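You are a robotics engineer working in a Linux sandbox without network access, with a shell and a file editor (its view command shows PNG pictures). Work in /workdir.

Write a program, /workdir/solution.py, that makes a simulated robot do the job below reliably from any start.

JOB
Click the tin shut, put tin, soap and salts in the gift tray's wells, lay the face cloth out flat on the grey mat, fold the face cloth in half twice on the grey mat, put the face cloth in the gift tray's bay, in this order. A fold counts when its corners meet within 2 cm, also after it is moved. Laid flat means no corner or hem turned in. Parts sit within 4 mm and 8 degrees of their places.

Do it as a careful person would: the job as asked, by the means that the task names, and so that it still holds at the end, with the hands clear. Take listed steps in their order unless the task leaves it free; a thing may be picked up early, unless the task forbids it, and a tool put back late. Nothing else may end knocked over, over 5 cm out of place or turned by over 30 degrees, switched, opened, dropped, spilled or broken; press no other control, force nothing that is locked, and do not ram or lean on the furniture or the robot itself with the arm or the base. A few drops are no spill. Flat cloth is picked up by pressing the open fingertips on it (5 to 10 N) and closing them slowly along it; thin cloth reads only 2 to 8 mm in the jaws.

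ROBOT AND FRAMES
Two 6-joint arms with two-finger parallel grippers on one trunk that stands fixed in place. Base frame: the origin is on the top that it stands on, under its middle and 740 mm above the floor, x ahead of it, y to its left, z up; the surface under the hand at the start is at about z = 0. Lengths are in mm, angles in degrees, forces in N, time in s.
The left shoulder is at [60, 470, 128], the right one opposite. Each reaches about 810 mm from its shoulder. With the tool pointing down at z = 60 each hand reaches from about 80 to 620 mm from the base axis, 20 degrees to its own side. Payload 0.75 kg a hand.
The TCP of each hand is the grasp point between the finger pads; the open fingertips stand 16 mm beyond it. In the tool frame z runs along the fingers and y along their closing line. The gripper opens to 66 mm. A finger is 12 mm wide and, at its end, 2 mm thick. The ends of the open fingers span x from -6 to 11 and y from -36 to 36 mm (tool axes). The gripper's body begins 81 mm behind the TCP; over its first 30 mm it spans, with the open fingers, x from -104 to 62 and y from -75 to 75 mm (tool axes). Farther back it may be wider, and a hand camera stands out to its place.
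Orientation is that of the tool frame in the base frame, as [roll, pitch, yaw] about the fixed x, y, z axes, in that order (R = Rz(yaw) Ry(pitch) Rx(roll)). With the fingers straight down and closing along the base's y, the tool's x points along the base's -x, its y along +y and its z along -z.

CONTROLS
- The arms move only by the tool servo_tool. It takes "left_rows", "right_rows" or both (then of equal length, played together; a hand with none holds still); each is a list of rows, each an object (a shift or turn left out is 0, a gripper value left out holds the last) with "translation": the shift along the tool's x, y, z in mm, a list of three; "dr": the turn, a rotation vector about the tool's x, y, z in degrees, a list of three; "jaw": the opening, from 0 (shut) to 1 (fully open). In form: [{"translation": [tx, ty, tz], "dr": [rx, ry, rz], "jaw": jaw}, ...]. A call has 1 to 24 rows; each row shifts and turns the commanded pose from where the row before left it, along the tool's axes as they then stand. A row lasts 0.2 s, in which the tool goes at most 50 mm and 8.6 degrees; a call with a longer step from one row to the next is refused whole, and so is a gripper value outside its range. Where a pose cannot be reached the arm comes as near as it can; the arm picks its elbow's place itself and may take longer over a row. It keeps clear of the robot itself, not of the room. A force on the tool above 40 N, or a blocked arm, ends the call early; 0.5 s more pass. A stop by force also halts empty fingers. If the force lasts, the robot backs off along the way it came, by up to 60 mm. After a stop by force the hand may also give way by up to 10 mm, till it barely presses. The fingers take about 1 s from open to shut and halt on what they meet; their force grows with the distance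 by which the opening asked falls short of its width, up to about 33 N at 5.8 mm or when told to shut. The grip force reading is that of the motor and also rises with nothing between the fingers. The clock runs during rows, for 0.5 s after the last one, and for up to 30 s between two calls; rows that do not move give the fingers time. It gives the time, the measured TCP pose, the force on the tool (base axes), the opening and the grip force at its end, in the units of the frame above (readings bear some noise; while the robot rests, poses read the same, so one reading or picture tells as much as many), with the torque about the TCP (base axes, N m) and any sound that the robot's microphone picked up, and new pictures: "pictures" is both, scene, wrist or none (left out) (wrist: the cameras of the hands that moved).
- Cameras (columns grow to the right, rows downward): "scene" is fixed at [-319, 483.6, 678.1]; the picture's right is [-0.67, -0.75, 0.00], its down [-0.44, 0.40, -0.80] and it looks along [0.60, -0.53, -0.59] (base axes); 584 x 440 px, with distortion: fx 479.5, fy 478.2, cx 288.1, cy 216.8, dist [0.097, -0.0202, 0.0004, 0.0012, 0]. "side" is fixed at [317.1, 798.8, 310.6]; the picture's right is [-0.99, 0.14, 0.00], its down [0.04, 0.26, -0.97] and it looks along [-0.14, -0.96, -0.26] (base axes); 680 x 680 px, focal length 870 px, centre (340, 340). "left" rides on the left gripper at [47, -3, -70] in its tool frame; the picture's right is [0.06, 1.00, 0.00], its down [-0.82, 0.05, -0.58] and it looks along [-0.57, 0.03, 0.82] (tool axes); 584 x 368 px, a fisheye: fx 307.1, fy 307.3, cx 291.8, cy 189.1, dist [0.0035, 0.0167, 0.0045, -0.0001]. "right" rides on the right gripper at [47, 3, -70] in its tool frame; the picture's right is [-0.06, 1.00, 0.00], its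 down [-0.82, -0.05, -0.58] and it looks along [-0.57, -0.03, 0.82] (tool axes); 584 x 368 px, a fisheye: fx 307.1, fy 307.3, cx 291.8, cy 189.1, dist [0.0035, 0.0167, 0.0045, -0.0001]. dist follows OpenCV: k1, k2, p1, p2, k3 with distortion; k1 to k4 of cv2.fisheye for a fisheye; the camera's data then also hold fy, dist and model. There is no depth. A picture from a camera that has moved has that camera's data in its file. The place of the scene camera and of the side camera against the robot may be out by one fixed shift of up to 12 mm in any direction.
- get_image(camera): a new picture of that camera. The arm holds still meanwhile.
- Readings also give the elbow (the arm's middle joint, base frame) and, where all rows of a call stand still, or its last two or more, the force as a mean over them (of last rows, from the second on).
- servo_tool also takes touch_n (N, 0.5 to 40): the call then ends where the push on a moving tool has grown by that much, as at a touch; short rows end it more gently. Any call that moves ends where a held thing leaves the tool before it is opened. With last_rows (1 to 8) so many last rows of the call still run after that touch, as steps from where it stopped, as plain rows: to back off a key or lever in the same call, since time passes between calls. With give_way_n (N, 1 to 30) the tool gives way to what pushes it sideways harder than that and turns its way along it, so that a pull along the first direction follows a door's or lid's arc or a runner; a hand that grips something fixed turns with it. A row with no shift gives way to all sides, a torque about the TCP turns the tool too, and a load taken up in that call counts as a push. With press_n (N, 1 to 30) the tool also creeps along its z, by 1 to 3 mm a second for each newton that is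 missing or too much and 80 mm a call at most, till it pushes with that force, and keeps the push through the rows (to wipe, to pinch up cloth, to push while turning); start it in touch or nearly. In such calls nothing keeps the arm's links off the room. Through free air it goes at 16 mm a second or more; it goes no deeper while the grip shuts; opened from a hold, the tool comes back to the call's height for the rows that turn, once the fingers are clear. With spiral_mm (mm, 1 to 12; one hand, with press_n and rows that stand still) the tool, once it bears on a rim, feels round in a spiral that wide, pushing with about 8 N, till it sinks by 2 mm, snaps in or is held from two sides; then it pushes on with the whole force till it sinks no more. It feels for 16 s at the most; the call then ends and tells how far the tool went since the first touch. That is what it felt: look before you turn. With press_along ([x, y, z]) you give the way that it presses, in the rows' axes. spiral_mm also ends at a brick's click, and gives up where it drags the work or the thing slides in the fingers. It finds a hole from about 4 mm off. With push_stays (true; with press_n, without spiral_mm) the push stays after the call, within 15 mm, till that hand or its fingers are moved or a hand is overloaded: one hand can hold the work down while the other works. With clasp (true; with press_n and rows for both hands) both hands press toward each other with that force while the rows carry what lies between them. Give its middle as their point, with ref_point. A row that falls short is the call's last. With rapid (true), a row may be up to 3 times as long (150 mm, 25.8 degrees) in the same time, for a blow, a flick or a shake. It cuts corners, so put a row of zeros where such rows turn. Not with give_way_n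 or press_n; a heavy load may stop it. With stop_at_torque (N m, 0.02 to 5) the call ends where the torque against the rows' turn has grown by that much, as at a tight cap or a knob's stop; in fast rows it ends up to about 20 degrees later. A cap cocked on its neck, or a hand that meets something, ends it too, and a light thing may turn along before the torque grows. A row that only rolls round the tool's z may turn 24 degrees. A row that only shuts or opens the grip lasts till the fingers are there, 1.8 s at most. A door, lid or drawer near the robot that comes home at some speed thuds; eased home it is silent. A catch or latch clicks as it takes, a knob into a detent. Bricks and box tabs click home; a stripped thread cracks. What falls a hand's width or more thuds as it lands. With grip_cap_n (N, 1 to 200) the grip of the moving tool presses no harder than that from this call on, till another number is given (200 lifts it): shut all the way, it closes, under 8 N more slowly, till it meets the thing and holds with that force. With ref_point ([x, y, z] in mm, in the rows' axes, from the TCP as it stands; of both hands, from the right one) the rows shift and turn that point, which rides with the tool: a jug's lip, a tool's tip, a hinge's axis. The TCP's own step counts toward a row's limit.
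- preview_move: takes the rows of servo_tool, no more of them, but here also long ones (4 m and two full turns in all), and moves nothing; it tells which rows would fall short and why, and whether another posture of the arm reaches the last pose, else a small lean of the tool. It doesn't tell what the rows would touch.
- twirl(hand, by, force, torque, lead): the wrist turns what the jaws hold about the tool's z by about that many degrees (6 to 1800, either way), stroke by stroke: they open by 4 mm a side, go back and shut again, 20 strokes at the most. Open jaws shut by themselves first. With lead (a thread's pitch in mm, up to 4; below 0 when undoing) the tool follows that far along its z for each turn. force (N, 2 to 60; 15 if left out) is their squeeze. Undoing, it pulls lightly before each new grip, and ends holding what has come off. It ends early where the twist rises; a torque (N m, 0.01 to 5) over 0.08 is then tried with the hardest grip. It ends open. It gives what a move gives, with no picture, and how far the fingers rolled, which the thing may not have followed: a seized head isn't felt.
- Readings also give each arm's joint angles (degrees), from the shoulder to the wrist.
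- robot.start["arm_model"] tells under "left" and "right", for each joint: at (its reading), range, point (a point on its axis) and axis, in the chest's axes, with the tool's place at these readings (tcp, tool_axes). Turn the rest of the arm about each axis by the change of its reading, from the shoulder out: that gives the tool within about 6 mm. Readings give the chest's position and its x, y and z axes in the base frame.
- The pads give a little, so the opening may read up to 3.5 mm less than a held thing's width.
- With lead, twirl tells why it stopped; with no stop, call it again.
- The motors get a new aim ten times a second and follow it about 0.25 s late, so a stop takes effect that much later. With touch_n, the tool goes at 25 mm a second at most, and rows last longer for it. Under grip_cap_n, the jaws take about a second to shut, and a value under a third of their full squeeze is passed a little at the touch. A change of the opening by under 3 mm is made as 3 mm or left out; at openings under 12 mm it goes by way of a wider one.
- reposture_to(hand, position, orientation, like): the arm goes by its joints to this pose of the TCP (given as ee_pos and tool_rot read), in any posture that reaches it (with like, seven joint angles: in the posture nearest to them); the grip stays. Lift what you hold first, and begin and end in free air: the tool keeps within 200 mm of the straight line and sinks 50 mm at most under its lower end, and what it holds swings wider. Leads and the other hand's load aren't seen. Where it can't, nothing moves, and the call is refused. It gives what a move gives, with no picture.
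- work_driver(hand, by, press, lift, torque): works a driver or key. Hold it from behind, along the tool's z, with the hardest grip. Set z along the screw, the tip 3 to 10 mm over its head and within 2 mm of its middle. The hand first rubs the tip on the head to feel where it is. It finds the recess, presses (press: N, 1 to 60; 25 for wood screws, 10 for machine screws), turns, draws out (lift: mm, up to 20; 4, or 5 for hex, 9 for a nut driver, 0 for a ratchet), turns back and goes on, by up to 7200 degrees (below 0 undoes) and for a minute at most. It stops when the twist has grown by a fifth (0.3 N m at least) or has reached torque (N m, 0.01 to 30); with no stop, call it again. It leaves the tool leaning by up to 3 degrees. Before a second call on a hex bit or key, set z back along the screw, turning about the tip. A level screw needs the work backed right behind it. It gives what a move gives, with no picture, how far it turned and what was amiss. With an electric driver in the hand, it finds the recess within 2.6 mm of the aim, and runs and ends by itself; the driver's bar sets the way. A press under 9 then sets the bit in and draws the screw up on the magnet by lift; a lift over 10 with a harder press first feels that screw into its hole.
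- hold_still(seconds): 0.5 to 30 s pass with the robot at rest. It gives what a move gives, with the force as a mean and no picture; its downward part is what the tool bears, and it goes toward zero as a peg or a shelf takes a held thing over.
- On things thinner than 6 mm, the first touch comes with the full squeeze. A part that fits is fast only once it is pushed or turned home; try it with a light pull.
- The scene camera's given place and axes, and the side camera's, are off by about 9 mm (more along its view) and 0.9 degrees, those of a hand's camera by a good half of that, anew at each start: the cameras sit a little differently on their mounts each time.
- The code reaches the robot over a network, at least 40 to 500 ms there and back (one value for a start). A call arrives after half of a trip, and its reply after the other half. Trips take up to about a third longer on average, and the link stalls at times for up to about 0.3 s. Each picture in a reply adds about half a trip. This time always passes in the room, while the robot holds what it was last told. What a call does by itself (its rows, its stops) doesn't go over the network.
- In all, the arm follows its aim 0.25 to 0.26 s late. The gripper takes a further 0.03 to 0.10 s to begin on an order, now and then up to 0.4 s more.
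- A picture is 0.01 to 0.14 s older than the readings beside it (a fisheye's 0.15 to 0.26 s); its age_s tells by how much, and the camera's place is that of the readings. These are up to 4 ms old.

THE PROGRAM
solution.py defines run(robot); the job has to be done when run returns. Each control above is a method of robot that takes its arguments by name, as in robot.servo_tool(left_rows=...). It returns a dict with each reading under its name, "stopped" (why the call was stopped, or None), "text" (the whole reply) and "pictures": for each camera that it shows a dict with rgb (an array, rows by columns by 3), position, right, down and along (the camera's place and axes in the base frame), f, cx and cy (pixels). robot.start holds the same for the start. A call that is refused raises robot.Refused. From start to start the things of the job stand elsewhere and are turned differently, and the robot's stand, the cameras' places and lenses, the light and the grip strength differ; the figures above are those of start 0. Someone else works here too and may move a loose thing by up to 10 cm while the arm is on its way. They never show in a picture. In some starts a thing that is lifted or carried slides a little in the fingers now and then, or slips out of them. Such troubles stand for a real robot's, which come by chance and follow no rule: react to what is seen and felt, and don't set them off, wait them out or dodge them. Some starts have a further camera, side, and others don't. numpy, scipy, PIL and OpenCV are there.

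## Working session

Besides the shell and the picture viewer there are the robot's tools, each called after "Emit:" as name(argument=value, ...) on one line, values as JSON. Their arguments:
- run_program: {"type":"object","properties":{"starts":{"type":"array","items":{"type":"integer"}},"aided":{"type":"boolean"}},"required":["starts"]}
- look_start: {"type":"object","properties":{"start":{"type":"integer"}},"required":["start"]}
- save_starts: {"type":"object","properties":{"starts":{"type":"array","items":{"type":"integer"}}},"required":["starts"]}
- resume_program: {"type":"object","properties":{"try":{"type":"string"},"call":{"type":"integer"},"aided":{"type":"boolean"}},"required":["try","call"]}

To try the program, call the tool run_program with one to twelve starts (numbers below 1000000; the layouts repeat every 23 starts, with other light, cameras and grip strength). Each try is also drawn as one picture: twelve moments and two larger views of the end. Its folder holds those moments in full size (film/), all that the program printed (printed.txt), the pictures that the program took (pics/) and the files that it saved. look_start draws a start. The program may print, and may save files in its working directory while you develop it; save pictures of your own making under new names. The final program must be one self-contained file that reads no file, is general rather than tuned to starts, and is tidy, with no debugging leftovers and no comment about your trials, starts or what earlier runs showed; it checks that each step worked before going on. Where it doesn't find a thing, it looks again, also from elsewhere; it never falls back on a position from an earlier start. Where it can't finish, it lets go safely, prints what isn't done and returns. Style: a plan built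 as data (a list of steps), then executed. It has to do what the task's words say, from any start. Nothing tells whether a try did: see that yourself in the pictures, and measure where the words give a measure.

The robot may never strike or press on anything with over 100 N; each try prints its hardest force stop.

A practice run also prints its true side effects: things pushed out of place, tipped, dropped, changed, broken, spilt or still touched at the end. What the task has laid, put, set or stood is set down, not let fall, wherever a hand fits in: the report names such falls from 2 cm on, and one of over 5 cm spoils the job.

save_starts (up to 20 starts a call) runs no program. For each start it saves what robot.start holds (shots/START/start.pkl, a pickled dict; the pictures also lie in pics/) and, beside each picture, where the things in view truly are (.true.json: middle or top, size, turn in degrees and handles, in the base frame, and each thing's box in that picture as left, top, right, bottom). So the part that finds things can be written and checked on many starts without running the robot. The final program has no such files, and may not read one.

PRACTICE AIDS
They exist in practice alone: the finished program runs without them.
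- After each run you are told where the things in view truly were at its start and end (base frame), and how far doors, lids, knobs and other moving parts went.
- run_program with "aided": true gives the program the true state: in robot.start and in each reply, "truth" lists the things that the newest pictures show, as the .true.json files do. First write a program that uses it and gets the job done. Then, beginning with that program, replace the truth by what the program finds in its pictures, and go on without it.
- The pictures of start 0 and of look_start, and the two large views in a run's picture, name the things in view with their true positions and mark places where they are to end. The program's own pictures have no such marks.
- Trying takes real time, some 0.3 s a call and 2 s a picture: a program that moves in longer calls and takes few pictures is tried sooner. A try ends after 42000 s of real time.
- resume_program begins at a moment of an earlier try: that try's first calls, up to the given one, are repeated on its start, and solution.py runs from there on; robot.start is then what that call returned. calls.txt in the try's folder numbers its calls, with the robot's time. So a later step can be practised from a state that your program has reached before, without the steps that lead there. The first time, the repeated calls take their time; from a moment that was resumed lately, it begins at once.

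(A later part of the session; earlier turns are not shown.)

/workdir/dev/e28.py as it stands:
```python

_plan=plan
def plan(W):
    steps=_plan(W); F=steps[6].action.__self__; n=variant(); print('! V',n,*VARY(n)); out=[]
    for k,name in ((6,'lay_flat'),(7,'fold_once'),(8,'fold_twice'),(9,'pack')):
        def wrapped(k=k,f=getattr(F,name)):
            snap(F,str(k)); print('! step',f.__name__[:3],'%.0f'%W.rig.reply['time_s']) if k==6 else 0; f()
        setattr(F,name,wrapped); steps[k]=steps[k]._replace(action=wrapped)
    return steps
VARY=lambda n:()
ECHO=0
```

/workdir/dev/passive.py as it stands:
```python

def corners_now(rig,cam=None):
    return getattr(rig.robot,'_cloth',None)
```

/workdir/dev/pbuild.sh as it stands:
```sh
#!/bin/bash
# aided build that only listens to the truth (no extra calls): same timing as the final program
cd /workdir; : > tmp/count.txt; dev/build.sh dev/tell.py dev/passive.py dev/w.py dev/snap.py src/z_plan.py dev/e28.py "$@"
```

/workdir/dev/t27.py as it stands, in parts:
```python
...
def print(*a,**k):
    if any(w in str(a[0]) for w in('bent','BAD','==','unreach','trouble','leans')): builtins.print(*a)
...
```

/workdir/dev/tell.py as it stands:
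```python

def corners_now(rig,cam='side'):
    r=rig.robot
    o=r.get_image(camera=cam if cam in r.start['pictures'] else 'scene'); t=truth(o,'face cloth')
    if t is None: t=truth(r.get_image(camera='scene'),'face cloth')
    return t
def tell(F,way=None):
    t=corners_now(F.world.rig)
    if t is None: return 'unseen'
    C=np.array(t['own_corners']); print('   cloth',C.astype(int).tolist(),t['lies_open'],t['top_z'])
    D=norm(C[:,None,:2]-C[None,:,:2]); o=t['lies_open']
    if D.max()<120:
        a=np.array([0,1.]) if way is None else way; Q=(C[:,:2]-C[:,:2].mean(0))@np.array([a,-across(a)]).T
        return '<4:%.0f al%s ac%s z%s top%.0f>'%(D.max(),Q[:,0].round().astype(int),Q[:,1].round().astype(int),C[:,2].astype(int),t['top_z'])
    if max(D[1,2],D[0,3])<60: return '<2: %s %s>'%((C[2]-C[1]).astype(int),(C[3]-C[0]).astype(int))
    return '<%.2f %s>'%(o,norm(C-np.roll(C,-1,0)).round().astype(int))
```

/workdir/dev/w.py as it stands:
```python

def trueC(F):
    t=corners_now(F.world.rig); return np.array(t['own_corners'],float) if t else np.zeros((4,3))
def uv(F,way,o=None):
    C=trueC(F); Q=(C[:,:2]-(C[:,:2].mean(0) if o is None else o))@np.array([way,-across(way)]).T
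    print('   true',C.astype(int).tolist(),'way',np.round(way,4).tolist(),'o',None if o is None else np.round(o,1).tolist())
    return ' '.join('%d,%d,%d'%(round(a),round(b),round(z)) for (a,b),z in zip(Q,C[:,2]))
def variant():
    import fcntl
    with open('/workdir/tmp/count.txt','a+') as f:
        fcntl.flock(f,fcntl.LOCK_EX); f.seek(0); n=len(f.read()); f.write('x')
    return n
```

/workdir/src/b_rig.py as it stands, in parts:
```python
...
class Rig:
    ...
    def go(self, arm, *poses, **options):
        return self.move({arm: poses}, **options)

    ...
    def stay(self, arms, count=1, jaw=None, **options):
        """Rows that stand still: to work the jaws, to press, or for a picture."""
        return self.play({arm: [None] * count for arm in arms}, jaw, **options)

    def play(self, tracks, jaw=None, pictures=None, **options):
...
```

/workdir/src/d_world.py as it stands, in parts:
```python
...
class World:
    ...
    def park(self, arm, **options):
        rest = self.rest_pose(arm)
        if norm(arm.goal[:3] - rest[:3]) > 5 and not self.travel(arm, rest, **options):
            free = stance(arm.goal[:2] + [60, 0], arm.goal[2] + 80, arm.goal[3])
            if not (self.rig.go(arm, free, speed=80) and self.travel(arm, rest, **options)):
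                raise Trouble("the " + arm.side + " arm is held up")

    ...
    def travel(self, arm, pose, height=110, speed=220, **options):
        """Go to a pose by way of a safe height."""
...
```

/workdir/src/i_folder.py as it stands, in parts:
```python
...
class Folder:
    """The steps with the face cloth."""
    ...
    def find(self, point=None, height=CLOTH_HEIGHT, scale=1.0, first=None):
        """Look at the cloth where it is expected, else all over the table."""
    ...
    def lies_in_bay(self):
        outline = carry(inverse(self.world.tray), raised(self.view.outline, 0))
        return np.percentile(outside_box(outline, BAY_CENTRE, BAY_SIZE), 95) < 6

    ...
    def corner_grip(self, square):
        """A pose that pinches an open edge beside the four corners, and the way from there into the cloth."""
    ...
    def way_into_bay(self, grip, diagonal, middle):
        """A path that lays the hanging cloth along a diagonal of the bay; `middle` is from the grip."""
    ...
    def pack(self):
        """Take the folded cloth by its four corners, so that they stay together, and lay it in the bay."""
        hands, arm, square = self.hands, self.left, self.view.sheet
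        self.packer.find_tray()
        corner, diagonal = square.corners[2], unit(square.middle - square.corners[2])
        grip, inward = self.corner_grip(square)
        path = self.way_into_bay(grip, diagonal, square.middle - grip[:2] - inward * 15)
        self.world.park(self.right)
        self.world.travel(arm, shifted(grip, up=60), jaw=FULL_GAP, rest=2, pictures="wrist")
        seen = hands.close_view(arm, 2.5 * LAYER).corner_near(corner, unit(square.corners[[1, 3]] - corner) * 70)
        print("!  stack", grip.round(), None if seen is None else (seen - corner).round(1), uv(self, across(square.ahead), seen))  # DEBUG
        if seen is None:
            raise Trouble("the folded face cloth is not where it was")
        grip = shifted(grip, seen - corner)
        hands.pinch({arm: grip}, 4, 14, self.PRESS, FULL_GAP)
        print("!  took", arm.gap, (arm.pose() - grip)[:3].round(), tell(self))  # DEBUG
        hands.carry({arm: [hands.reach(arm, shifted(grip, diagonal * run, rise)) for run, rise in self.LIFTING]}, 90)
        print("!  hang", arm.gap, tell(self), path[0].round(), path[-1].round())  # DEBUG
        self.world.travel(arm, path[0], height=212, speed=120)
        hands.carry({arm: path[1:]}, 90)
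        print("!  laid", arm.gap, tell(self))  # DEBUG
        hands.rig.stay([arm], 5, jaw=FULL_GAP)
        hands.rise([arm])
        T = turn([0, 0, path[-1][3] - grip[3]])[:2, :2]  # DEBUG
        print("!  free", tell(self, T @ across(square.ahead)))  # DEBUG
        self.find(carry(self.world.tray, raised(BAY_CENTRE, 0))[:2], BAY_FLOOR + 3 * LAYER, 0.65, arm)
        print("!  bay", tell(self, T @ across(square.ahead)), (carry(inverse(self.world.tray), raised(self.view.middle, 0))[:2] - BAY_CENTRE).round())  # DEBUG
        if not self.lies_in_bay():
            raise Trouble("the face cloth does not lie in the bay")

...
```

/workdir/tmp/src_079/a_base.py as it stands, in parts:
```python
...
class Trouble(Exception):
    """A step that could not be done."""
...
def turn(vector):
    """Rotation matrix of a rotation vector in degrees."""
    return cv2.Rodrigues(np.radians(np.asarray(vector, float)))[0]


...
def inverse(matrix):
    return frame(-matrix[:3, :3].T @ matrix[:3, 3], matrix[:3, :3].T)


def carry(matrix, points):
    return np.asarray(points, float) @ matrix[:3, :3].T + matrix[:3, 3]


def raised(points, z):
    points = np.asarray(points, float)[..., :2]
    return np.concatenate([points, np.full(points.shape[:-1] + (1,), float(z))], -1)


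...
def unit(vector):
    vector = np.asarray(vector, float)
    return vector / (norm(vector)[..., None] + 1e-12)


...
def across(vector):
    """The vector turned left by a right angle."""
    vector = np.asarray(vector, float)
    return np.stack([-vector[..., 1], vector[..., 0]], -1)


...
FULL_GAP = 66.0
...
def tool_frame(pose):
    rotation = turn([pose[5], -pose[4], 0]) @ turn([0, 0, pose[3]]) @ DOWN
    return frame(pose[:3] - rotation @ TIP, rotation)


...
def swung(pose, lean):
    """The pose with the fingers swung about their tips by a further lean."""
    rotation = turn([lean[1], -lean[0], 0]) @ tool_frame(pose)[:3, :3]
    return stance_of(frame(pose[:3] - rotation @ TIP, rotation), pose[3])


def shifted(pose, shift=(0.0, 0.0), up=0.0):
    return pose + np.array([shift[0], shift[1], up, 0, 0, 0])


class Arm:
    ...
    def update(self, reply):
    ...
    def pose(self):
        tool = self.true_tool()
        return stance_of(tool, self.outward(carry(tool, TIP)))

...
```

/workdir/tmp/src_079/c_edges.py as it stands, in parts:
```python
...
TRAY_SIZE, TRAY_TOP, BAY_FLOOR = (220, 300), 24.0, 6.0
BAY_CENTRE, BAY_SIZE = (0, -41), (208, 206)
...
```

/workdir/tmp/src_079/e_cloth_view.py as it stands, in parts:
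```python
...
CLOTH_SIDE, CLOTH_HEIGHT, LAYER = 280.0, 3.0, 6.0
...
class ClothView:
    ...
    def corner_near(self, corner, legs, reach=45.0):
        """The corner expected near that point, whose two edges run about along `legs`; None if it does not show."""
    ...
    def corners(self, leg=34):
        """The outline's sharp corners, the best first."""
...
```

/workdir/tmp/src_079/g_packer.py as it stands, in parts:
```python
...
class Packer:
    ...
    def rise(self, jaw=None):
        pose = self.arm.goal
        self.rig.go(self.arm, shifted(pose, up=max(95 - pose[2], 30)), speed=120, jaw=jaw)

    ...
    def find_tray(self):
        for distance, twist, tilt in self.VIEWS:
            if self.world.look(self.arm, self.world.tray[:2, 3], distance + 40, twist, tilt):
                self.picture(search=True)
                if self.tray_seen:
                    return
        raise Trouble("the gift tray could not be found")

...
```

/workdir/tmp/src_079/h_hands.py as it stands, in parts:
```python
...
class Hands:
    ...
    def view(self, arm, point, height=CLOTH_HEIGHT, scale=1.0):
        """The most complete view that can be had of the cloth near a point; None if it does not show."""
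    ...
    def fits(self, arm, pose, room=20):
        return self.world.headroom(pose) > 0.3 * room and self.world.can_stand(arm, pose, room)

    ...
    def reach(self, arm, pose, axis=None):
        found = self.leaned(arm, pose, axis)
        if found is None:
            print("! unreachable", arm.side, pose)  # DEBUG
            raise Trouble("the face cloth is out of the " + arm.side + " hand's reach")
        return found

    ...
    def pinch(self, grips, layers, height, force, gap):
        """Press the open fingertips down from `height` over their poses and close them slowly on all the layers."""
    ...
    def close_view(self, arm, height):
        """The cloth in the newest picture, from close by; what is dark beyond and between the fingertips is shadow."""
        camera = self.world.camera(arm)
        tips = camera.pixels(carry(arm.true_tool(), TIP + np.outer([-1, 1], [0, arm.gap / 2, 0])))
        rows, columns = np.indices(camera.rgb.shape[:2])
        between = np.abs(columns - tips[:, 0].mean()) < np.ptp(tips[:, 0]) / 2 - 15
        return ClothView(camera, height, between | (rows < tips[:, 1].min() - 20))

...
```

```bash
cd /workdir && cat > dev/e32.py <<'E'

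import os
_N=[None]
_variant=variant
def variant():
    if _N[0] is None: _N[0]=_variant()
    return _N[0]
VARIANTS=[('soft',dict(cap=6)),('rev',dict(rel='press')),('pin',dict(pin=24,rel='pin',BITE=17,gap=60))]
VARY=lambda n:(VARIANTS[n%len(VARIANTS)][0],)
def pack(self):
    v=dict(cap=None,rel='base',pin=0,gap=66,lean=0,push=0,speed=90,pause=0,endz=0); v.update(VARIANTS[variant()%len(VARIANTS)][1])
    vars(self).update({k:x for k,x in v.items() if k.isupper()})
    hands, arm, square = self.hands, self.left, self.view.sheet; rig=hands.rig; gap=v['gap']
    self.packer.find_tray()
    corner, diagonal = square.corners[2], unit(square.middle - square.corners[2])
    grip, inward = self.corner_grip(square)
    path = self.way_into_bay(grip, diagonal, square.middle - grip[:2] - inward * (15+v['pin']/2))
    self.world.park(self.right)
    self.world.travel(arm, shifted(grip, up=60), jaw=gap, rest=2, pictures="wrist")
    seen = hands.close_view(arm, 2.5 * LAYER).corner_near(corner, unit(square.corners[[1, 3]] - corner) * 70)
    print("!  stack", grip.round(), None if seen is None else (seen - corner).round(1), uv(self, across(square.ahead), seen))
    if seen is None: raise Trouble("the folded face cloth is not where it was")
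    grip = shifted(grip, seen - corner); down=unit(-tool_frame(grip)[2,:3]).tolist()
    T = turn([0, 0, path[-1][3] - grip[3]])[:2, :2]; d2,i2=T@diagonal,T@inward
    if v['cap']: rig.stay([arm],1,grip_cap_n=v['cap'])
    if v['pin']:
        for up in (23,14): rig.go(arm,shifted(grip,up=up),speed=70,rest=0)
        rig.play({arm:[None]*7+[shifted(grip,inward*v['pin']*s,14) for s in (.2,.4,.6,.8,1,1)]+[None]},press_n=self.PRESS,press_along=down,jaw=gap*np.r_[np.ones(7),.8,.6,.4,.2,0,0,0])
        grip=shifted(grip,inward*v['pin'])
    else: hands.pinch({arm: grip}, 4, 14, self.PRESS, gap)
    print("!  took", arm.gap, (arm.pose() - grip)[:3].round(), tell(self))
    hands.carry({arm: [hands.reach(arm, shifted(grip, diagonal * run, rise)) for run, rise in self.LIFTING]}, v['speed'])
    print("!  hang", arm.gap, tell(self), path[0].round(), path[-1].round())
    if v['lean']:
        for most in range(v['lean'],-1,-10):
            p=[swung(q,-d2*most*s) for q,s in zip(path,(1,1,1,.8,.5,.25,0))]
            if all(hands.fits(arm,q) for q in p): break
        print('!  lean',most); path=p
    if v['push']: path=[shifted(q,-d2*v['push']) for q in path]+path[-1:]
    self.world.travel(arm, path[0], height=212, speed=120*v['speed']/90,rest=1+v['pause'])
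    hands.carry({arm: path[1:]}, v['speed'])
    print("!  laid", arm.gap, tell(self))
    if v['rel']=='press':
        rig.stay([arm],12,jaw=np.r_[np.zeros(7),22,44,66,66,66],press_n=8,press_along=down)
    elif v['rel']=='pin':
        e=arm.goal; rig.go(arm,shifted(e,up=-5),speed=50,rest=0)
        rig.play({arm:[shifted(e,-i2*24*s,-5+3*s) for s in (0,.25,.5,.75,1,1,1)]},jaw=np.r_[22,33,44,55,60,60,60])
    else: rig.stay([arm], 5, jaw=FULL_GAP)
    hands.rise([arm])
    if v['cap']: rig.stay([arm],1,grip_cap_n=200)
    print("!  free", tell(self, T @ across(square.ahead)))
    self.find(carry(self.world.tray, raised(BAY_CENTRE, 0))[:2], BAY_FLOOR + 3 * LAYER, 0.65, arm)
    print("!  bay", tell(self, T @ across(square.ahead)), (carry(inverse(self.world.tray), raised(self.view.middle, 0))[:2] - BAY_CENTRE).round())
    if not self.lies_in_bay(): raise Trouble("the face cloth does not lie in the bay")
Folder.pack=pack
E
dev/pbuild.sh dev/e32.py && grep -n "grip_cap" src/*.py | head
```

```text
(no output)
```

Emit:
run_program(starts=[429,450,451,452,453,454,455,456,457,458,459,460], aided=true)

```text
start 429: the program ran to its end; ended at 514 s after 186 calls; force stops 0; side effects: none; picture: runs/081_start429/film.png
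truly, at the start (base frame, mm): scrub tin middle [225.0, 52.0, 23.0], turned 45.0 degrees; soap bar middle [361.0, 55.0, 20.0], turned 37.0 degrees; bath salt tube middle [295.0, 124.0, 37.0], turned 45.0 degrees; tin lid middle [295.0, -15.0, 12.0], turned 45.0 degrees; face cloth middle [323.0, -411.0, 21.0], its own corners [[309.0, -487.0, 7.0], [379.0, -418.0, 3.0], [335.0, -269.0, 3.0], [246.0, -479.0, 4.0]], 34% lying open; grey mat top [185.0, -110.0, 0.0], turned 90.0 degrees; gift tray's bay top [298.0, 50.0, 6.0], turned 45.0 degrees; gift tray middle [269.0, 79.0, 12.0], turned 45.0 degrees; cotton bud pot middle [675.0, -380.0, 48.0], turned -75.0 degrees; jar candle middle [665.0, -500.0, 45.0], turned -100.0 degrees
truly, at the end (base frame, mm): scrub tin middle [150.0, 122.0, 29.0], turned 30.0 degrees; soap bar middle [208.0, 170.0, 28.0], turned 41.0 degrees; bath salt tube middle [258.0, 216.0, 37.0], turned 46.0 degrees; tin lid middle [150.0, 122.0, 44.0], turned 32.0 degrees; face cloth middle [295.0, 41.0, 21.0], its own corners [[308.0, 129.0, 38.0], [320.0, 137.0, 29.0], [318.0, 129.0, 22.0], [306.0, 122.0, 9.0]], 26% lying open; grey mat top [185.0, -110.0, 0.0], turned 90.0 degrees; gift tray's bay top [297.0, 55.0, 6.0], turned 41.0 degrees; gift tray middle [270.0, 86.0, 12.0], turned 41.0 degrees; cotton bud pot middle [675.0, -380.0, 48.0], turned -75.0 degrees; jar candle middle [665.0, -500.0, 45.0], turned -100.0 degrees
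wall 608 s |

start 450: the program ran to its end; ended at 450 s after 154 calls; force stops 0; side effects: none; picture: runs/081_start450/film.png
truly, at the start (base frame, mm): scrub tin middle [195.0, 180.0, 23.0], turned 39.0 degrees; soap bar middle [330.0, 170.0, 20.0], turned 31.0 degrees; bath salt tube middle [271.0, 246.0, 37.0], turned 39.0 degrees; tin lid middle [258.0, 107.0, 12.0], turned 39.0 degrees; face cloth middle [306.0, -483.0, 23.0], its own corners [[293.0, -555.0, 7.0], [358.0, -481.0, 3.0], [296.0, -343.0, 3.0], [228.0, -554.0, 4.0]], 32% lying open; grey mat top [185.0, -210.0, 0.0], turned 90.0 degrees; gift tray's bay top [267.0, 171.0, 6.0], turned 39.0 degrees; gift tray middle [241.0, 203.0, 12.0], turned 39.0 degrees; cotton bud pot middle [675.0, -480.0, 48.0], turned -75.0 degrees
truly, at the end (base frame, mm): scrub tin middle [122.0, 242.0, 29.0], turned 36.0 degrees; soap bar middle [179.0, 289.0, 28.0], turned 40.0 degrees; bath salt tube middle [232.0, 333.0, 37.0], turned 37.0 degrees; tin lid middle [122.0, 242.0, 44.0], turned 39.0 degrees; face cloth middle [279.0, 166.0, 18.0], its own corners [[195.0, 192.0, 30.0], [187.0, 204.0, 23.0], [191.0, 202.0, 15.0], [191.0, 187.0, 12.0]], 27% lying open; grey mat top [185.0, -210.0, 0.0], turned 90.0 degrees; gift tray's bay top [267.0, 171.0, 6.0], turned 40.0 degrees; gift tray middle [241.0, 203.0, 12.0], turned 40.0 degrees; cotton bud pot middle [675.0, -480.0, 48.0], turned -75.0 degrees
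wall 561 s |

start 451: the program ran to its end; ended at 556 s after 199 calls; force stops 0; side effects: none; picture: runs/081_start451/film.png
truly, at the start (base frame, mm): scrub tin middle [348.0, 163.0, 23.0], turned 146.0 degrees; soap bar middle [318.0, 296.0, 20.0], turned 138.0 degrees; bath salt tube middle [264.0, 217.0, 37.0], turned 146.0 degrees; tin lid middle [400.0, 245.0, 12.0], turned 146.0 degrees; face cloth middle [316.0, -392.0, 22.0], its own corners [[303.0, -464.0, 8.0], [368.0, -389.0, 3.0], [295.0, -251.0, 3.0], [242.0, -471.0, 4.0]], 33% lying open; grey mat top [185.0, -110.0, 0.0], turned 90.0 degrees; gift tray's bay top [336.0, 235.0, 6.0], turned 146.0 degrees; gift tray middle [313.0, 201.0, 12.0], turned 146.0 degrees
truly, at the end (base frame, mm): scrub tin middle [311.0, 75.0, 29.0], turned 142.0 degrees; soap bar middle [249.0, 119.0, 28.0], turned 146.0 degrees; bath salt tube middle [191.0, 155.0, 37.0], turned 143.0 degrees; tin lid middle [311.0, 75.0, 44.0], turned 145.0 degrees; face cloth middle [335.0, 232.0, 20.0], its own corners [[337.0, 313.0, 29.0], [336.0, 328.0, 21.0], [334.0, 328.0, 15.0], [340.0, 317.0, 9.0]], 26% lying open; grey mat top [185.0, -110.0, 0.0], turned 90.0 degrees; gift tray's bay top [336.0, 235.0, 6.0], turned 146.0 degrees; gift tray middle [313.0, 201.0, 12.0], turned 146.0 degrees; cotton bud pot middle [675.0, -380.0, 48.0], turned -75.0 degrees; jar candle middle [665.0, -500.0, 45.0], turned -100.0 degrees
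wall 646 s |

start 452: the program ran to its end; ended at 463 s after 184 calls; force stops 0; side effects: none; picture: runs/081_start452/film.png
truly, at the start (base frame, mm): scrub tin middle [225.0, 52.0, 23.0], turned 45.0 degrees; soap bar middle [361.0, 55.0, 20.0], turned 37.0 degrees; bath salt tube middle [295.0, 124.0, 37.0], turned 45.0 degrees; tin lid middle [295.0, -15.0, 12.0], turned 45.0 degrees; face cloth middle [323.0, -411.0, 21.0], its own corners [[309.0, -487.0, 7.0], [379.0, -418.0, 3.0], [335.0, -269.0, 3.0], [246.0, -479.0, 4.0]], 34% lying open; grey mat top [185.0, -110.0, 0.0], turned 90.0 degrees; gift tray's bay top [298.0, 50.0, 6.0], turned 45.0 degrees; gift tray middle [269.0, 79.0, 12.0], turned 45.0 degrees; cotton bud pot middle [675.0, -380.0, 48.0], turned -75.0 degrees; jar candle middle [665.0, -500.0, 45.0], turned -100.0 degrees; pot lid middle [560.0, -495.0, -190.0], turned -90.0 degrees
truly, at the end (base frame, mm): scrub tin middle [149.0, 117.0, 29.0], turned 35.0 degrees; soap bar middle [205.0, 167.0, 28.0], turned 43.0 degrees; bath salt tube middle [254.0, 214.0, 37.0], turned 48.0 degrees; tin lid middle [149.0, 117.0, 44.0], turned 37.0 degrees; face cloth middle [299.0, 44.0, 20.0], its own corners [[315.0, 127.0, 35.0], [313.0, 137.0, 20.0], [321.0, 134.0, 13.0], [307.0, 133.0, 10.0]], 25% lying open; grey mat top [185.0, -110.0, 0.0], turned 90.0 degrees; gift tray's bay top [298.0, 54.0, 6.0], turned 43.0 degrees; gift tray middle [270.0, 84.0, 12.0], turned 43.0 degrees; cotton bud pot middle [675.0, -380.0, 48.0], turned -75.0 degrees; jar candle middle [665.0, -500.0, 45.0], turned -100.0 degrees
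wall 584 s |

start 453: the program ran to its end; ended at 493 s after 182 calls; force stops 0; side effects: none; picture: runs/081_start453/film.png
truly, at the start (base frame, mm): scrub tin middle [281.0, 268.0, 23.0], turned -102.0 degrees; soap bar middle [169.0, 190.0, 20.0], turned -110.0 degrees; bath salt tube middle [263.0, 169.0, 37.0], turned -102.0 degrees; tin lid middle [185.0, 285.0, 12.0], turned -102.0 degrees; face cloth middle [328.0, -442.0, 23.0], its own corners [[316.0, -513.0, 3.0], [379.0, -440.0, 3.0], [316.0, -302.0, 3.0], [243.0, -512.0, 4.0]], 32% lying open; grey mat top [185.0, -110.0, 0.0], turned 90.0 degrees; gift tray's bay top [219.0, 229.0, 6.0], turned -102.0 degrees; gift tray middle [259.0, 221.0, 12.0], turned -102.0 degrees
truly, at the end (base frame, mm): scrub tin middle [377.0, 265.0, 29.0], turned -104.0 degrees; soap bar middle [360.0, 194.0, 28.0], turned -102.0 degrees; bath salt tube middle [347.0, 125.0, 37.0], turned -100.0 degrees; tin lid middle [377.0, 265.0, 44.0], turned -101.0 degrees; face cloth middle [216.0, 220.0, 18.0], its own corners [[169.0, 298.0, 30.0], [172.0, 312.0, 14.0], [174.0, 302.0, 9.0], [184.0, 296.0, 9.0]], 27% lying open; grey mat top [185.0, -110.0, 0.0], turned 90.0 degrees; gift tray's bay top [219.0, 229.0, 6.0], turned -102.0 degrees; gift tray middle [259.0, 221.0, 12.0], turned -102.0 degrees
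wall 576 s |

start 454: the program ran to its end; ended at 661 s after 214 calls; force stops 0; side effects: none; picture: runs/081_start454/film.png
truly, at the start (base frame, mm): scrub tin middle [308.0, 34.0, 23.0], turned 135.0 degrees; soap bar middle [305.0, 170.0, 20.0], turned 127.0 degrees; bath salt tube middle [236.0, 104.0, 37.0], turned 135.0 degrees; tin lid middle [375.0, 104.0, 12.0], turned 135.0 degrees; face cloth middle [287.0, -554.0, 23.0], its own corners [[284.0, -629.0, 5.0], [332.0, -543.0, 3.0], [251.0, -418.0, 3.0], [219.0, -635.0, 4.0]], 31% lying open; grey mat top [185.0, -210.0, 0.0], turned 90.0 degrees; gift tray's bay top [310.0, 107.0, 6.0], turned 135.0 degrees
truly, at the end (base frame, mm): scrub tin middle [265.0, -40.0, 29.0], turned 137.0 degrees; soap bar middle [211.0, 12.0, 28.0], turned 137.0 degrees; bath salt tube middle [160.0, 58.0, 37.0], turned 143.0 degrees; tin lid middle [265.0, -40.0, 44.0], turned 139.0 degrees; face cloth middle [321.0, 101.0, 22.0], its own corners [[324.0, 189.0, 39.0], [322.0, 197.0, 30.0], [331.0, 189.0, 22.0], [320.0, 182.0, 9.0]], 25% lying open; grey mat top [185.0, -210.0, 0.0], turned 90.0 degrees; gift tray's bay top [316.0, 112.0, 6.0], turned 137.0 degrees; gift tray middle [288.0, 82.0, 12.0], turned 137.0 degrees
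wall 713 s |

start 455: the program ran to its end; ended at 463 s after 165 calls; force stops 0; side effects: none; picture: runs/081_start455/film.png
truly, at the start (base frame, mm): scrub tin middle [299.0, 141.0, 23.0], turned 91.0 degrees; soap bar middle [391.0, 241.0, 20.0], turned 83.0 degrees; bath salt tube middle [295.0, 241.0, 37.0], turned 91.0 degrees; tin lid middle [396.0, 145.0, 12.0], turned 91.0 degrees; face cloth middle [273.0, -495.0, 21.0], its own corners [[248.0, -567.0, 7.0], [328.0, -507.0, 3.0], [301.0, -355.0, 3.0], [182.0, -551.0, 6.0]], 34% lying open; grey mat top [185.0, -160.0, 0.0], turned 90.0 degrees; gift tray's bay top [351.0, 192.0, 6.0], turned 91.0 degrees; gift tray middle [310.0, 191.0, 12.0], turned 91.0 degrees; cotton bud pot middle [675.0, -430.0, 48.0], turned -75.0 degrees
truly, at the end (base frame, mm): scrub tin middle [206.0, 121.0, 29.0], turned 90.0 degrees; soap bar middle [204.0, 197.0, 28.0], turned 92.0 degrees; bath salt tube middle [202.0, 265.0, 37.0], turned 93.0 degrees; tin lid middle [206.0, 121.0, 44.0], turned 89.0 degrees; face cloth middle [357.0, 189.0, 20.0], its own corners [[303.0, 254.0, 29.0], [303.0, 267.0, 21.0], [308.0, 266.0, 15.0], [311.0, 258.0, 9.0]], 25% lying open; grey mat top [185.0, -160.0, 0.0], turned 90.0 degrees; gift tray's bay top [351.0, 192.0, 6.0], turned 91.0 degrees; gift tray middle [310.0, 191.0, 12.0], turned 91.0 degrees; cotton bud pot middle [675.0, -430.0, 48.0], turned -75.0 degrees
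wall 597 s |

start 456: the program ran to its end; ended at 766 s after 248 calls; force stops 0; side effects: none; picture: runs/081_start456/film.png
truly, at the start (base frame, mm): scrub tin middle [145.0, 180.0, 23.0], turned 111.0 degrees; soap bar middle [197.0, 306.0, 20.0], turned 103.0 degrees; bath salt tube middle [107.0, 272.0, 37.0], turned 111.0 degrees; tin lid middle [235.0, 217.0, 12.0], turned 111.0 degrees; face cloth middle [306.0, -510.0, 22.0], its own corners [[281.0, -579.0, 7.0], [360.0, -519.0, 3.0], [319.0, -368.0, 3.0], [214.0, -569.0, 4.0]], 33% lying open; grey mat top [135.0, -160.0, 0.0], turned 90.0 degrees; gift tray's bay top [176.0, 246.0, 6.0], turned 111.0 degrees; gift tray middle [138.0, 231.0, 12.0], turned 111.0 degrees
truly, at the end (base frame, mm): scrub tin middle [64.0, 130.0, 29.0], turned 106.0 degrees; soap bar middle [36.0, 197.0, 28.0], turned 112.0 degrees; bath salt tube middle [11.0, 264.0, 37.0], turned 111.0 degrees; tin lid middle [64.0, 130.0, 44.0], turned 112.0 degrees; face cloth middle [184.0, 242.0, 19.0], its own corners [[105.0, 294.0, 29.0], [97.0, 293.0, 16.0], [111.0, 300.0, 11.0], [111.0, 279.0, 9.0]], 26% lying open; grey mat top [135.0, -160.0, 0.0], turned 90.0 degrees; gift tray's bay top [176.0, 246.0, 6.0], turned 111.0 degrees; gift tray middle [138.0, 231.0, 12.0], turned 111.0 degrees; cotton bud pot middle [625.0, -430.0, 48.0], turned -75.0 degrees; jar candle middle [615.0, -550.0, 45.0], turned -100.0 degrees
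wall 909 s |

start 457: the program ran to its end; ended at 648 s after 234 calls; force stops 0; side effects: none; picture: runs/081_start457/film.png
truly, at the start (base frame, mm): scrub tin middle [237.0, 86.0, 23.0], turned 91.0 degrees; soap bar middle [329.0, 185.0, 20.0], turned 83.0 degrees; bath salt tube middle [233.0, 186.0, 37.0], turned 91.0 degrees; tin lid middle [334.0, 89.0, 12.0], turned 91.0 degrees; face cloth middle [276.0, -354.0, 21.0], its own corners [[263.0, -429.0, 5.0], [332.0, -355.0, 3.0], [277.0, -213.0, 3.0], [189.0, -424.0, 4.0]], 34% lying open; grey mat top [185.0, -60.0, 0.0], turned 90.0 degrees; gift tray's bay top [289.0, 137.0, 6.0], turned 91.0 degrees; gift tray middle [248.0, 136.0, 12.0], turned 91.0 degrees
truly, at the end (base frame, mm): scrub tin middle [139.0, 64.0, 29.0], turned 89.0 degrees; soap bar middle [139.0, 140.0, 28.0], turned 90.0 degrees; bath salt tube middle [139.0, 208.0, 37.0], turned 86.0 degrees; tin lid middle [139.0, 64.0, 44.0], turned 92.0 degrees; face cloth middle [286.0, 123.0, 22.0], its own corners [[240.0, 196.0, 37.0], [235.0, 208.0, 25.0], [239.0, 203.0, 18.0], [233.0, 184.0, 9.0]], 25% lying open; grey mat top [185.0, -60.0, 0.0], turned 90.0 degrees; gift tray's bay top [286.0, 131.0, 6.0], turned 90.0 degrees; gift tray middle [245.0, 131.0, 12.0], turned 90.0 degrees; jar candle middle [665.0, -450.0, 45.0], turned -100.0 degrees
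wall 737 s |

start 458: the program ran to its end; ended at 492 s after 185 calls; force stops 0; side effects: none; picture: runs/081_start458/film.png
truly, at the start (base frame, mm): scrub tin middle [278.0, 207.0, 23.0], turned -171.0 degrees; soap bar middle [167.0, 285.0, 20.0], turned -179.0 degrees; bath salt tube middle [180.0, 190.0, 37.0], turned -171.0 degrees; tin lid middle [261.0, 302.0, 12.0], turned -171.0 degrees; face cloth middle [271.0, -425.0, 22.0], its own corners [[253.0, -497.0, 7.0], [325.0, -427.0, 3.0], [278.0, -285.0, 3.0], [186.0, -492.0, 5.0]], 33% lying open; grey mat top [135.0, -160.0, 0.0], turned 90.0 degrees; gift tray's bay top [221.0, 252.0, 6.0], turned -171.0 degrees; gift tray middle [227.0, 211.0, 12.0], turned -171.0 degrees
truly, at the end (base frame, mm): scrub tin middle [311.0, 117.0, 29.0], turned -175.0 degrees; soap bar middle [235.0, 106.0, 28.0], turned -171.0 degrees; bath salt tube middle [168.0, 95.0, 37.0], turned -173.0 degrees; tin lid middle [311.0, 117.0, 44.0], turned -170.0 degrees; face cloth middle [228.0, 242.0, 18.0], its own corners [[164.0, 302.0, 31.0], [150.0, 301.0, 22.0], [165.0, 315.0, 16.0], [162.0, 301.0, 12.0]], 25% lying open; grey mat top [135.0, -160.0, 0.0], turned 90.0 degrees; gift tray's bay top [221.0, 252.0, 6.0], turned -171.0 degrees; gift tray middle [227.0, 211.0, 12.0], turned -171.0 degrees; cotton bud pot middle [625.0, -430.0, 48.0], turned -75.0 degrees; jar candle middle [615.0, -550.0, 45.0], turned -100.0 degrees
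wall 636 s |

start 459: the program ran to its end; ended at 479 s after 186 calls; force stops 0; side effects: none; picture: runs/081_start459/film.png
truly, at the start (base frame, mm): scrub tin middle [305.0, 186.0, 23.0], turned -144.0 degrees; soap bar middle [170.0, 205.0, 20.0], turned -152.0 degrees; bath salt tube middle [225.0, 126.0, 37.0], turned -144.0 degrees; tin lid middle [246.0, 263.0, 12.0], turned -144.0 degrees; face cloth middle [366.0, -539.0, 22.0], its own corners [[317.0, -595.0, 5.0], [410.0, -564.0, 3.0], [430.0, -411.0, 3.0], [266.0, -567.0, 4.0]], 32% lying open; grey mat top [185.0, -210.0, 0.0], turned 90.0 degrees; gift tray's bay top [233.0, 199.0, 6.0], turned -144.0 degrees; gift tray middle [257.0, 166.0, 12.0], turned -144.0 degrees; cotton bud pot middle [675.0, -480.0, 48.0], turned -75.0 degrees; jar candle middle [665.0, -600.0, 45.0], turned -100.0 degrees
truly, at the end (base frame, mm): scrub tin middle [373.0, 120.0, 29.0], turned -145.0 degrees; soap bar middle [312.0, 75.0, 28.0], turned -144.0 degrees; bath salt tube middle [257.0, 35.0, 37.0], turned -145.0 degrees; tin lid middle [373.0, 120.0, 44.0], turned -144.0 degrees; face cloth middle [240.0, 201.0, 21.0], its own corners [[168.0, 217.0, 35.0], [144.0, 216.0, 21.0], [153.0, 228.0, 20.0], [160.0, 220.0, 9.0]], 26% lying open; grey mat top [185.0, -210.0, 0.0], turned 90.0 degrees; gift tray's bay top [233.0, 199.0, 6.0], turned -144.0 degrees; gift tray middle [257.0, 166.0, 12.0], turned -144.0 degrees; cotton bud pot middle [675.0, -480.0, 48.0], turned -75.0 degrees
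wall 598 s |

start 460: the program ran to its end; ended at 492 s after 182 calls; force stops 0; side effects: none; picture: runs/081_start460/film.png
truly, at the start (base frame, mm): scrub tin middle [314.0, 137.0, 23.0], turned 147.0 degrees; soap bar middle [282.0, 269.0, 20.0], turned 139.0 degrees; bath salt tube middle [228.0, 189.0, 37.0], turned 147.0 degrees; tin lid middle [364.0, 220.0, 12.0], turned 147.0 degrees; face cloth middle [283.0, -546.0, 22.0], its own corners [[252.0, -615.0, 6.0], [335.0, -558.0, 3.0], [316.0, -409.0, 3.0], [188.0, -594.0, 5.0]], 33% lying open; grey mat top [185.0, -160.0, 0.0], turned 90.0 degrees; gift tray's bay top [300.0, 209.0, 6.0], turned 147.0 degrees; gift tray middle [278.0, 174.0, 12.0], turned 147.0 degrees
truly, at the end (base frame, mm): scrub tin middle [278.0, 49.0, 29.0], turned 145.0 degrees; soap bar middle [216.0, 89.0, 28.0], turned 147.0 degrees; bath salt tube middle [157.0, 127.0, 37.0], turned 147.0 degrees; tin lid middle [278.0, 49.0, 44.0], turned 147.0 degrees; face cloth middle [301.0, 199.0, 21.0], its own corners [[291.0, 282.0, 40.0], [296.0, 295.0, 25.0], [298.0, 289.0, 17.0], [293.0, 282.0, 10.0]], 26% lying open; grey mat top [185.0, -160.0, 0.0], turned 90.0 degrees; gift tray's bay top [300.0, 209.0, 6.0], turned 147.0 degrees; gift tray middle [278.0, 174.0, 12.0], turned 147.0 degrees
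wall 570 s |
```

```bash
cd /workdir; python3 dev/t48.py 81; python3 dev/t105.py 81; head -12 runs/081_start429/trace.txt | cut -c1-250; grep -c . runs/081_start456/trace.txt; grep '^!' runs/081_start456/trace.txt | cut -c1-150 | head -70
```

```text
start variant         | fold1 R(s,x) L(s,x) | max c0-c1 | c2-c3 | mov-lie  z0 || bay max ...
429 soft            | 11   9   6 -13 || 22: -22   2 |  7  12 | -6   2 z25 || 21: -14  -2 | 14   5 |  6  -4 z38
450 pin             | 14   9   6 -14 || 16: -16   4 |  8  10 | -2   8 z21 || 17: -15  -2 | 11  10 |  3   2 z30
451 rev             | 14  12   7 -12 || 21: -12   9 |  9  11 | -2  11 z25 || 16: -12  10 |  6 -10 | -2   0 z29
452 rev             | 11   9   8  -9 || 18: -12   8 |  8   6 | -8  -2 z30 || 14:  -6   8 | 10   9 | -2   2 z35
453 soft            |  5   5   3  -6 || 15: -15   4 |  4   4 | -0   2 z22 || 20: -15  -1 |  5 -11 |  5  -9 z30
454 pin             | 16  12  12 -18 || 16:  -9  10 |  8  13 | -4   4 z22 || 14:  -4   8 | 12   4 |  4  -6 z39
455 rev             |  9   7   5  -8 || 16: -14   6 |  6   6 | -4   4 z24 || 13: -13  -1 |  9  -3 | -1  -7 z29
456 pin             | 15  14  10 -12 || 16:  -8   9 | 10  12 | -2  -2 z25 || 21:  -2   8 | 19   8 |  8  -8 z29
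457 rev             | 11   6   7 -13 || 14: -14   1 |  7  12 | -4   6 z21 || 24: -11   5 | 19   6 |  9   2 z37
458 pin             | 13  12   8  -8 || 18:  -5  11 |  9   7 |-11  -3 z25 || 21:  -1  14 | 13   5 | -5  -8 z31
459 soft            | 12  15   8  -5 || 26: -13  22 |  8   4 | -6   4 z22 || 24: -14  20 | 10  -1 | -6  -4 z35 could not fold the face cloth in half again: the face cloth was not caught in all its layers
460 soft            |  7   5   2  -9 || 17: -17   2 |  3   9 | -3   4 z24 || 14: -14   2 |  8   1 |  2  -4 z40
mat   mean  24 -16  24 |  37 -23  17 |  38 -18  10 |  31 -27   5    sd 8.4 9.2 2.4 | 6.7 8.7 1.4 | 6.8 7.2 1.0 | 6.1 8.2 1.4
took  mean  15   1  40 |  24 -12  36 |  25 -12  27 |  16 -10  14    sd 5.6 6.3 6.2 | 5.6 6.3 6.7 | 4.4 5.4 5.7 | 3.9 5.1 5.0
laid  mean  15  -0  49 |  24  -9  45 |  26  -9  35 |  16  -8  20    sd 5.0 4.8 6.8 | 5.6 4.6 6.6 | 3.9 5.6 5.4 | 2.1 5.7 6.5
free  mean  26 -16  28 |  36 -22  16 |  36 -15  10 |  24 -17   4    sd 7.6 9.2 4.1 | 7.0 8.5 4.5 | 5.6 6.6 3.9 | 5.8 9.9 1.2
429 24.7 16.3 spin -40 -94  13  -5 |z took  47  31  22  15 |laid  56  40  30  14 |mat  -7   1 -22   1   7  12 |change  13  -5   8  -3   7  -7
450  8.6  8.2 spin  40 -91  13  -4 |z took  33  34  28  20 |laid  41  41  33  27 |mat  -2   8 -16   3   8  11 |change   5  -6   2  -5   3  -1
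451 11.8  8.5 spin -29 -92  13  -1 |z took  33  37  34  14 |laid  44  49  45  25 |mat  -1  11 -12   9  10  12 |change  -1 -11  -1   2  -4 -22
452 11.8 10.4 spin -43 -92  13  -5 |z took  49  46  34  19 |laid  57  56  41  28 |mat  -8  -2 -13   7   8   7 |change   6   4   7   1   2   2
453 23.8 16.3 spin  -5 -95  13  -5 |z took  49  27  16   9 |laid  58  36  27  17 |mat  -0   2 -15   4   4   5 |change   5 -11   1  -5   0 -16
454 10.9 10.1 spin -42 -91  13  -8 |z took  36  41  25  19 |laid  45  49  35  19 |mat  -4   4  -9  10   8  13 |change   8 -11   5  -2   4  -9
455 11.0 10.3 spin   6 -93  13  -5 |z took  47  47  36   9 |laid  56  56  43  10 |mat  -4   4 -15   6   6   6 |change   3 -10   2  -6   2  -8
456  9.1  8.6 spin  36 -104  13  -3 |z took  39  41  25   8 |laid  45  46  30  13 |mat  -3  -2  -7  10  12  10 |change  10  -6   5  -2   8  -3
457 12.2 10.9 spin   9 -96  13  -5 |z took  38  28  21  13 |laid  48  40  32  18 |mat  -4   6 -14   1   7  11 |change  12  -4   3   4  12  -5
458  9.9  9.3 spin   8 -90  13  -4 |z took  35  39  30  23 |laid  42  46  37  31 |mat -11  -4  -5  11   9   7 |change   6  -3   4   3   4  -2
459 24.6 14.8 spin  30 -85  14 -11 |z took  34  27  24   8 |laid  39  36  31  14 |mat  -6   3 -15  21   8   5 |change   0  -8   2  -1   3  -6
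460 23.8 14.7 spin -27 -94  12  -9 |z took  44  36  25  12 |laid  55  50  36  24 |mat  -3   3 -17   1   2   9 |change   5  -6   3   0   6  -8
change [ 5.9 -6.5  3.3 -1.2  4.  -7. ] [4.2 4.  2.5 3.2 3.8 6.3]
[[1.  0.4 0.7 0.  0.8 0.4]
 [0.4 1.  0.6 0.5 0.4 0.8]
 [0.7 0.6 1.  0.1 0.5 0.6]
 [0.  0.5 0.1 1.  0.2 0.1]
 [0.8 0.4 0.5 0.2 1.  0.6]
 [0.4 0.8 0.6 0.1 0.6 1. ]]
! V 3 soft
#1 t2.9 w2  
#2 t4.8 w3 L [272.1 422.9 236.5] F[4. 0. 2.] g66.1/0 R [ 272.8 -420.9  237.5] F[4. 2. 2.] g66.1/0  
#3 t7.6 w6 L [252.5 168.4 340.3] F[-5.  4. -6.] g66.1/0 ['left'] 
   adjust 1 chi 0.08 0.6 [-0.   0.1  0.   1.4 -1.3 -0.7 -0.  -0.1  1.3  0.1 -0.1 -0.   0.   0.  -0.   0.  -0.   0.   0.   0.  -0.  -0.  -0.  -0. ] [268.2  69.4]
#4 t11.6 w10 L [264.4  57.2 262.8] F[0. 1. 2.] g66.1/0 ['left'] 
   adjust 2 chi 0.23 1.0 [-0.1  0.1 -0.2  1.3 -2.5  1.8  5.2  4.9  2.6  0.  -0.  -0.2  0.   0.   0.  -0.   0.   0.  -0.  -0.   0.  -0.   0.  -0. ] [278.   74.9]
#5 t16.3 w14 L [203.6  84.3 161.2] F[-1.  3.  1.] g66.1/0 ['left'] 
   adjust 3 chi 0.27 1.1 [ 0.  -0.1 -0.2  1.5 -2.2  2.1  5.5  4.3  4.1  0.  -0.2 -0.3  0.   0.  -0.  -0.  -0.   0.  -0.  -0.   0.  -0.   0.  -0. ] [275.9  74.9]
   adjust 4 chi 0.41 1.8 [ 0.   0.1  0.1  1.7 -2.7  1.   5.3  4.2  1.2 -0.3  0.3 -0.6 -0.  -0.   0.   0.  -0.   0.   0.   0.  -0.  -0.  -0.   0. ] [274.9  73.6]
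#6 t21.2 w19 L [275.5 161.7 136.8] F[ 5. -8. -1.] g66.1/0 ['left'] 
   adjust 5 chi 0.55 4.1 [-0.   0.3 -0.3  1.3 -2.2  2.   6.1  4.7  1.3  0.1 -0.2 -0.6  0.   0.  -0.  -0.  -0.   0.   0.  -0.  -0.   0.   0.   0. ] [275.6  75.5]
440
! V 2 pin
!  sits the tin 0.97 [ 0.8 -0.7  1.6] -0.0
!  sits the soap 0.97 [-0.6 -0.1  1.8] 0.7
!  sits the salts 0.93 [ 1.3 -0.6  0.5] -0.0
! step lay 232
!  sheet 0.73 [266. 287. 278. 192.] 34.1 True <0.75 [127 270 274 275]>
!  sheet 0.99 [278. 276. 281. 281.] 4.1 True <1.00 [275 276 277 278]>
!  place [-61.  -3.] 2 48
!  draw [ 115. -153.] [-69.  -4.]
!  sheet 0.99 [273. 279. 278. 284.] 14.0 True <0.99 [275 269 265 276]>
!  draw [ 282. -266.] [ 76. -82.]
!  draw [ 132. -104.] [-20.  22.]
!  sheet 0.98 [280. 275. 281. 275.] 4.1 True <1.00 [277 277 277 276]>
!  place [-57.  56.] 0 41
!  draw [157. -84.] [-43.  73.]
!  sheet 1.00 [282. 308. 282. 308.] 32.8 True <1.00 [275 277 277 276]>
!  draw [ 253. -259.] [ 34. -65.]
!  draw [157. -73.] [-46.  89.]
!  sheet 1.00 [282. 266. 311. 411.] 129.7 True <1.00 [274 277 275 272]>
!  draw [  93. -231.] [-47. -65.]
!  sheet 0.99 [280. 275. 282. 280.] 6.2 True <0.99 [276 275 253 275]>
!  place [25. 20.] 3 -22
!  plan 129 [(24, 45, 4), (0, 45, 8)] 6,-280,3 -270,-270,4 -269,5,3 -16,-5,3
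!  corner [-3.1 -0.6]
!  corner [-1.6  4.6]
!  took [4.2, 8.1] [array([-4., -5.,  5.]), array([-5., -1.,  3.])] -16,-281,3 -262,-266,7 -254,-5,7 -16,-5,3
!  taut [array([404.3, -72.7,   7.7]), array([ 389.7, -295.9,   10.3])] 5,-278,3 -241,-267,14 -232,-1,10 8,-1,3
!  corner [-11.    0.8]
!  corner [-0.7  5.1]
!  apex ['38.3', '41.0'] -7,-279,3 -161,-268,106 -160,-4,97 -3,-1,3
!  down [array([1., 2., 1.]), array([1., 0., 1.])] -7,-279,3 -59,-263,36 -55,1,36 -3,-1,3
!  open -7,-279,3 -7,-245,53 -26,1,42 -3,-1,3
!  done -7,-279,3 7,-264,11 -15,9,16 -3,-1,3 <0.52 [ 22 274  20 278]>
!  strip [285. 139. 287. 142.] 8.5
!  plan 10 [(0, 45, 16)] -291,5,3 -276,-9,11 -2,9,16 -13,-2,3
!  corner [ 0.3 -3.1]
!  took [6.0] [array([1., 2., 4.])] -289,19,7 -291,-3,24 -26,2,16 -37,-9,3
!  taut [array([ 185.9, -311.6,   17.3])] -269,18,24 -259,-9,42 -3,2,16 -14,-10,3
!  corner [-6.  -7.7]
!  apex ['43.0'] -159,27,113 -135,4,137 3,6,16 -8,-5,3
!  down [array([1., 2., 0.])] -51,25,45 -26,-5,36 3,6,13 -8,-5,3
!  open -58,21,54 -5,-1,28 3,6,14 -8,-5,3
!  done -16,4,29 -2,-7,15 3,5,10 -8,-5,3 <4:19 al[-10   4   9  -2] ac[ 5 -6  5 -4] z[29 15 10  3] top38>
!  wiped 13,10,25 22,1,15 25,14,10 15,1,3 <4:16 al[-5  3  6 -4] ac[ 3 -6  7 -5] z[25 15 10  3] top36>
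!  square [141. 140. 139. 139.] 4.4
!  stack [ 178.  -74.    0. -104.   13.   -3.] [-1.4 -0.8] -11,9,25 -4,-2,15 1,10,10 -11,0,3
!  took 9.1 [-5. -7. 10.] <4:15 al[-1  3  7 -8] ac[ 6 -1 -3 -2] z[39 41 25  8] top45>
!  hang 8.6 <4:14 al[-1  2  7 -7] ac[ 6 -1 -2 -2] z[218 220 206 187] top220> [261. 220. 223. -68.  12.   5.] [139. 273.  19. -68.  12.   5.]
!  laid 8.6 <4:17 al[ 1  1  7 -9] ac[ 4 -3 -3  3] z[51 52 36 19] top54>
!  free <4:21 al[  3   5   6 -13] ac[ 0 -8  8  0] z[29 16 11  9] top38>
!  bay <4:21 al[  3   5   6 -13] ac[ 0 -8  8  0] z[29 16 11  9] top38> [-4. -6.]
!  square [146. 136. 136. 137.] 4.2
```

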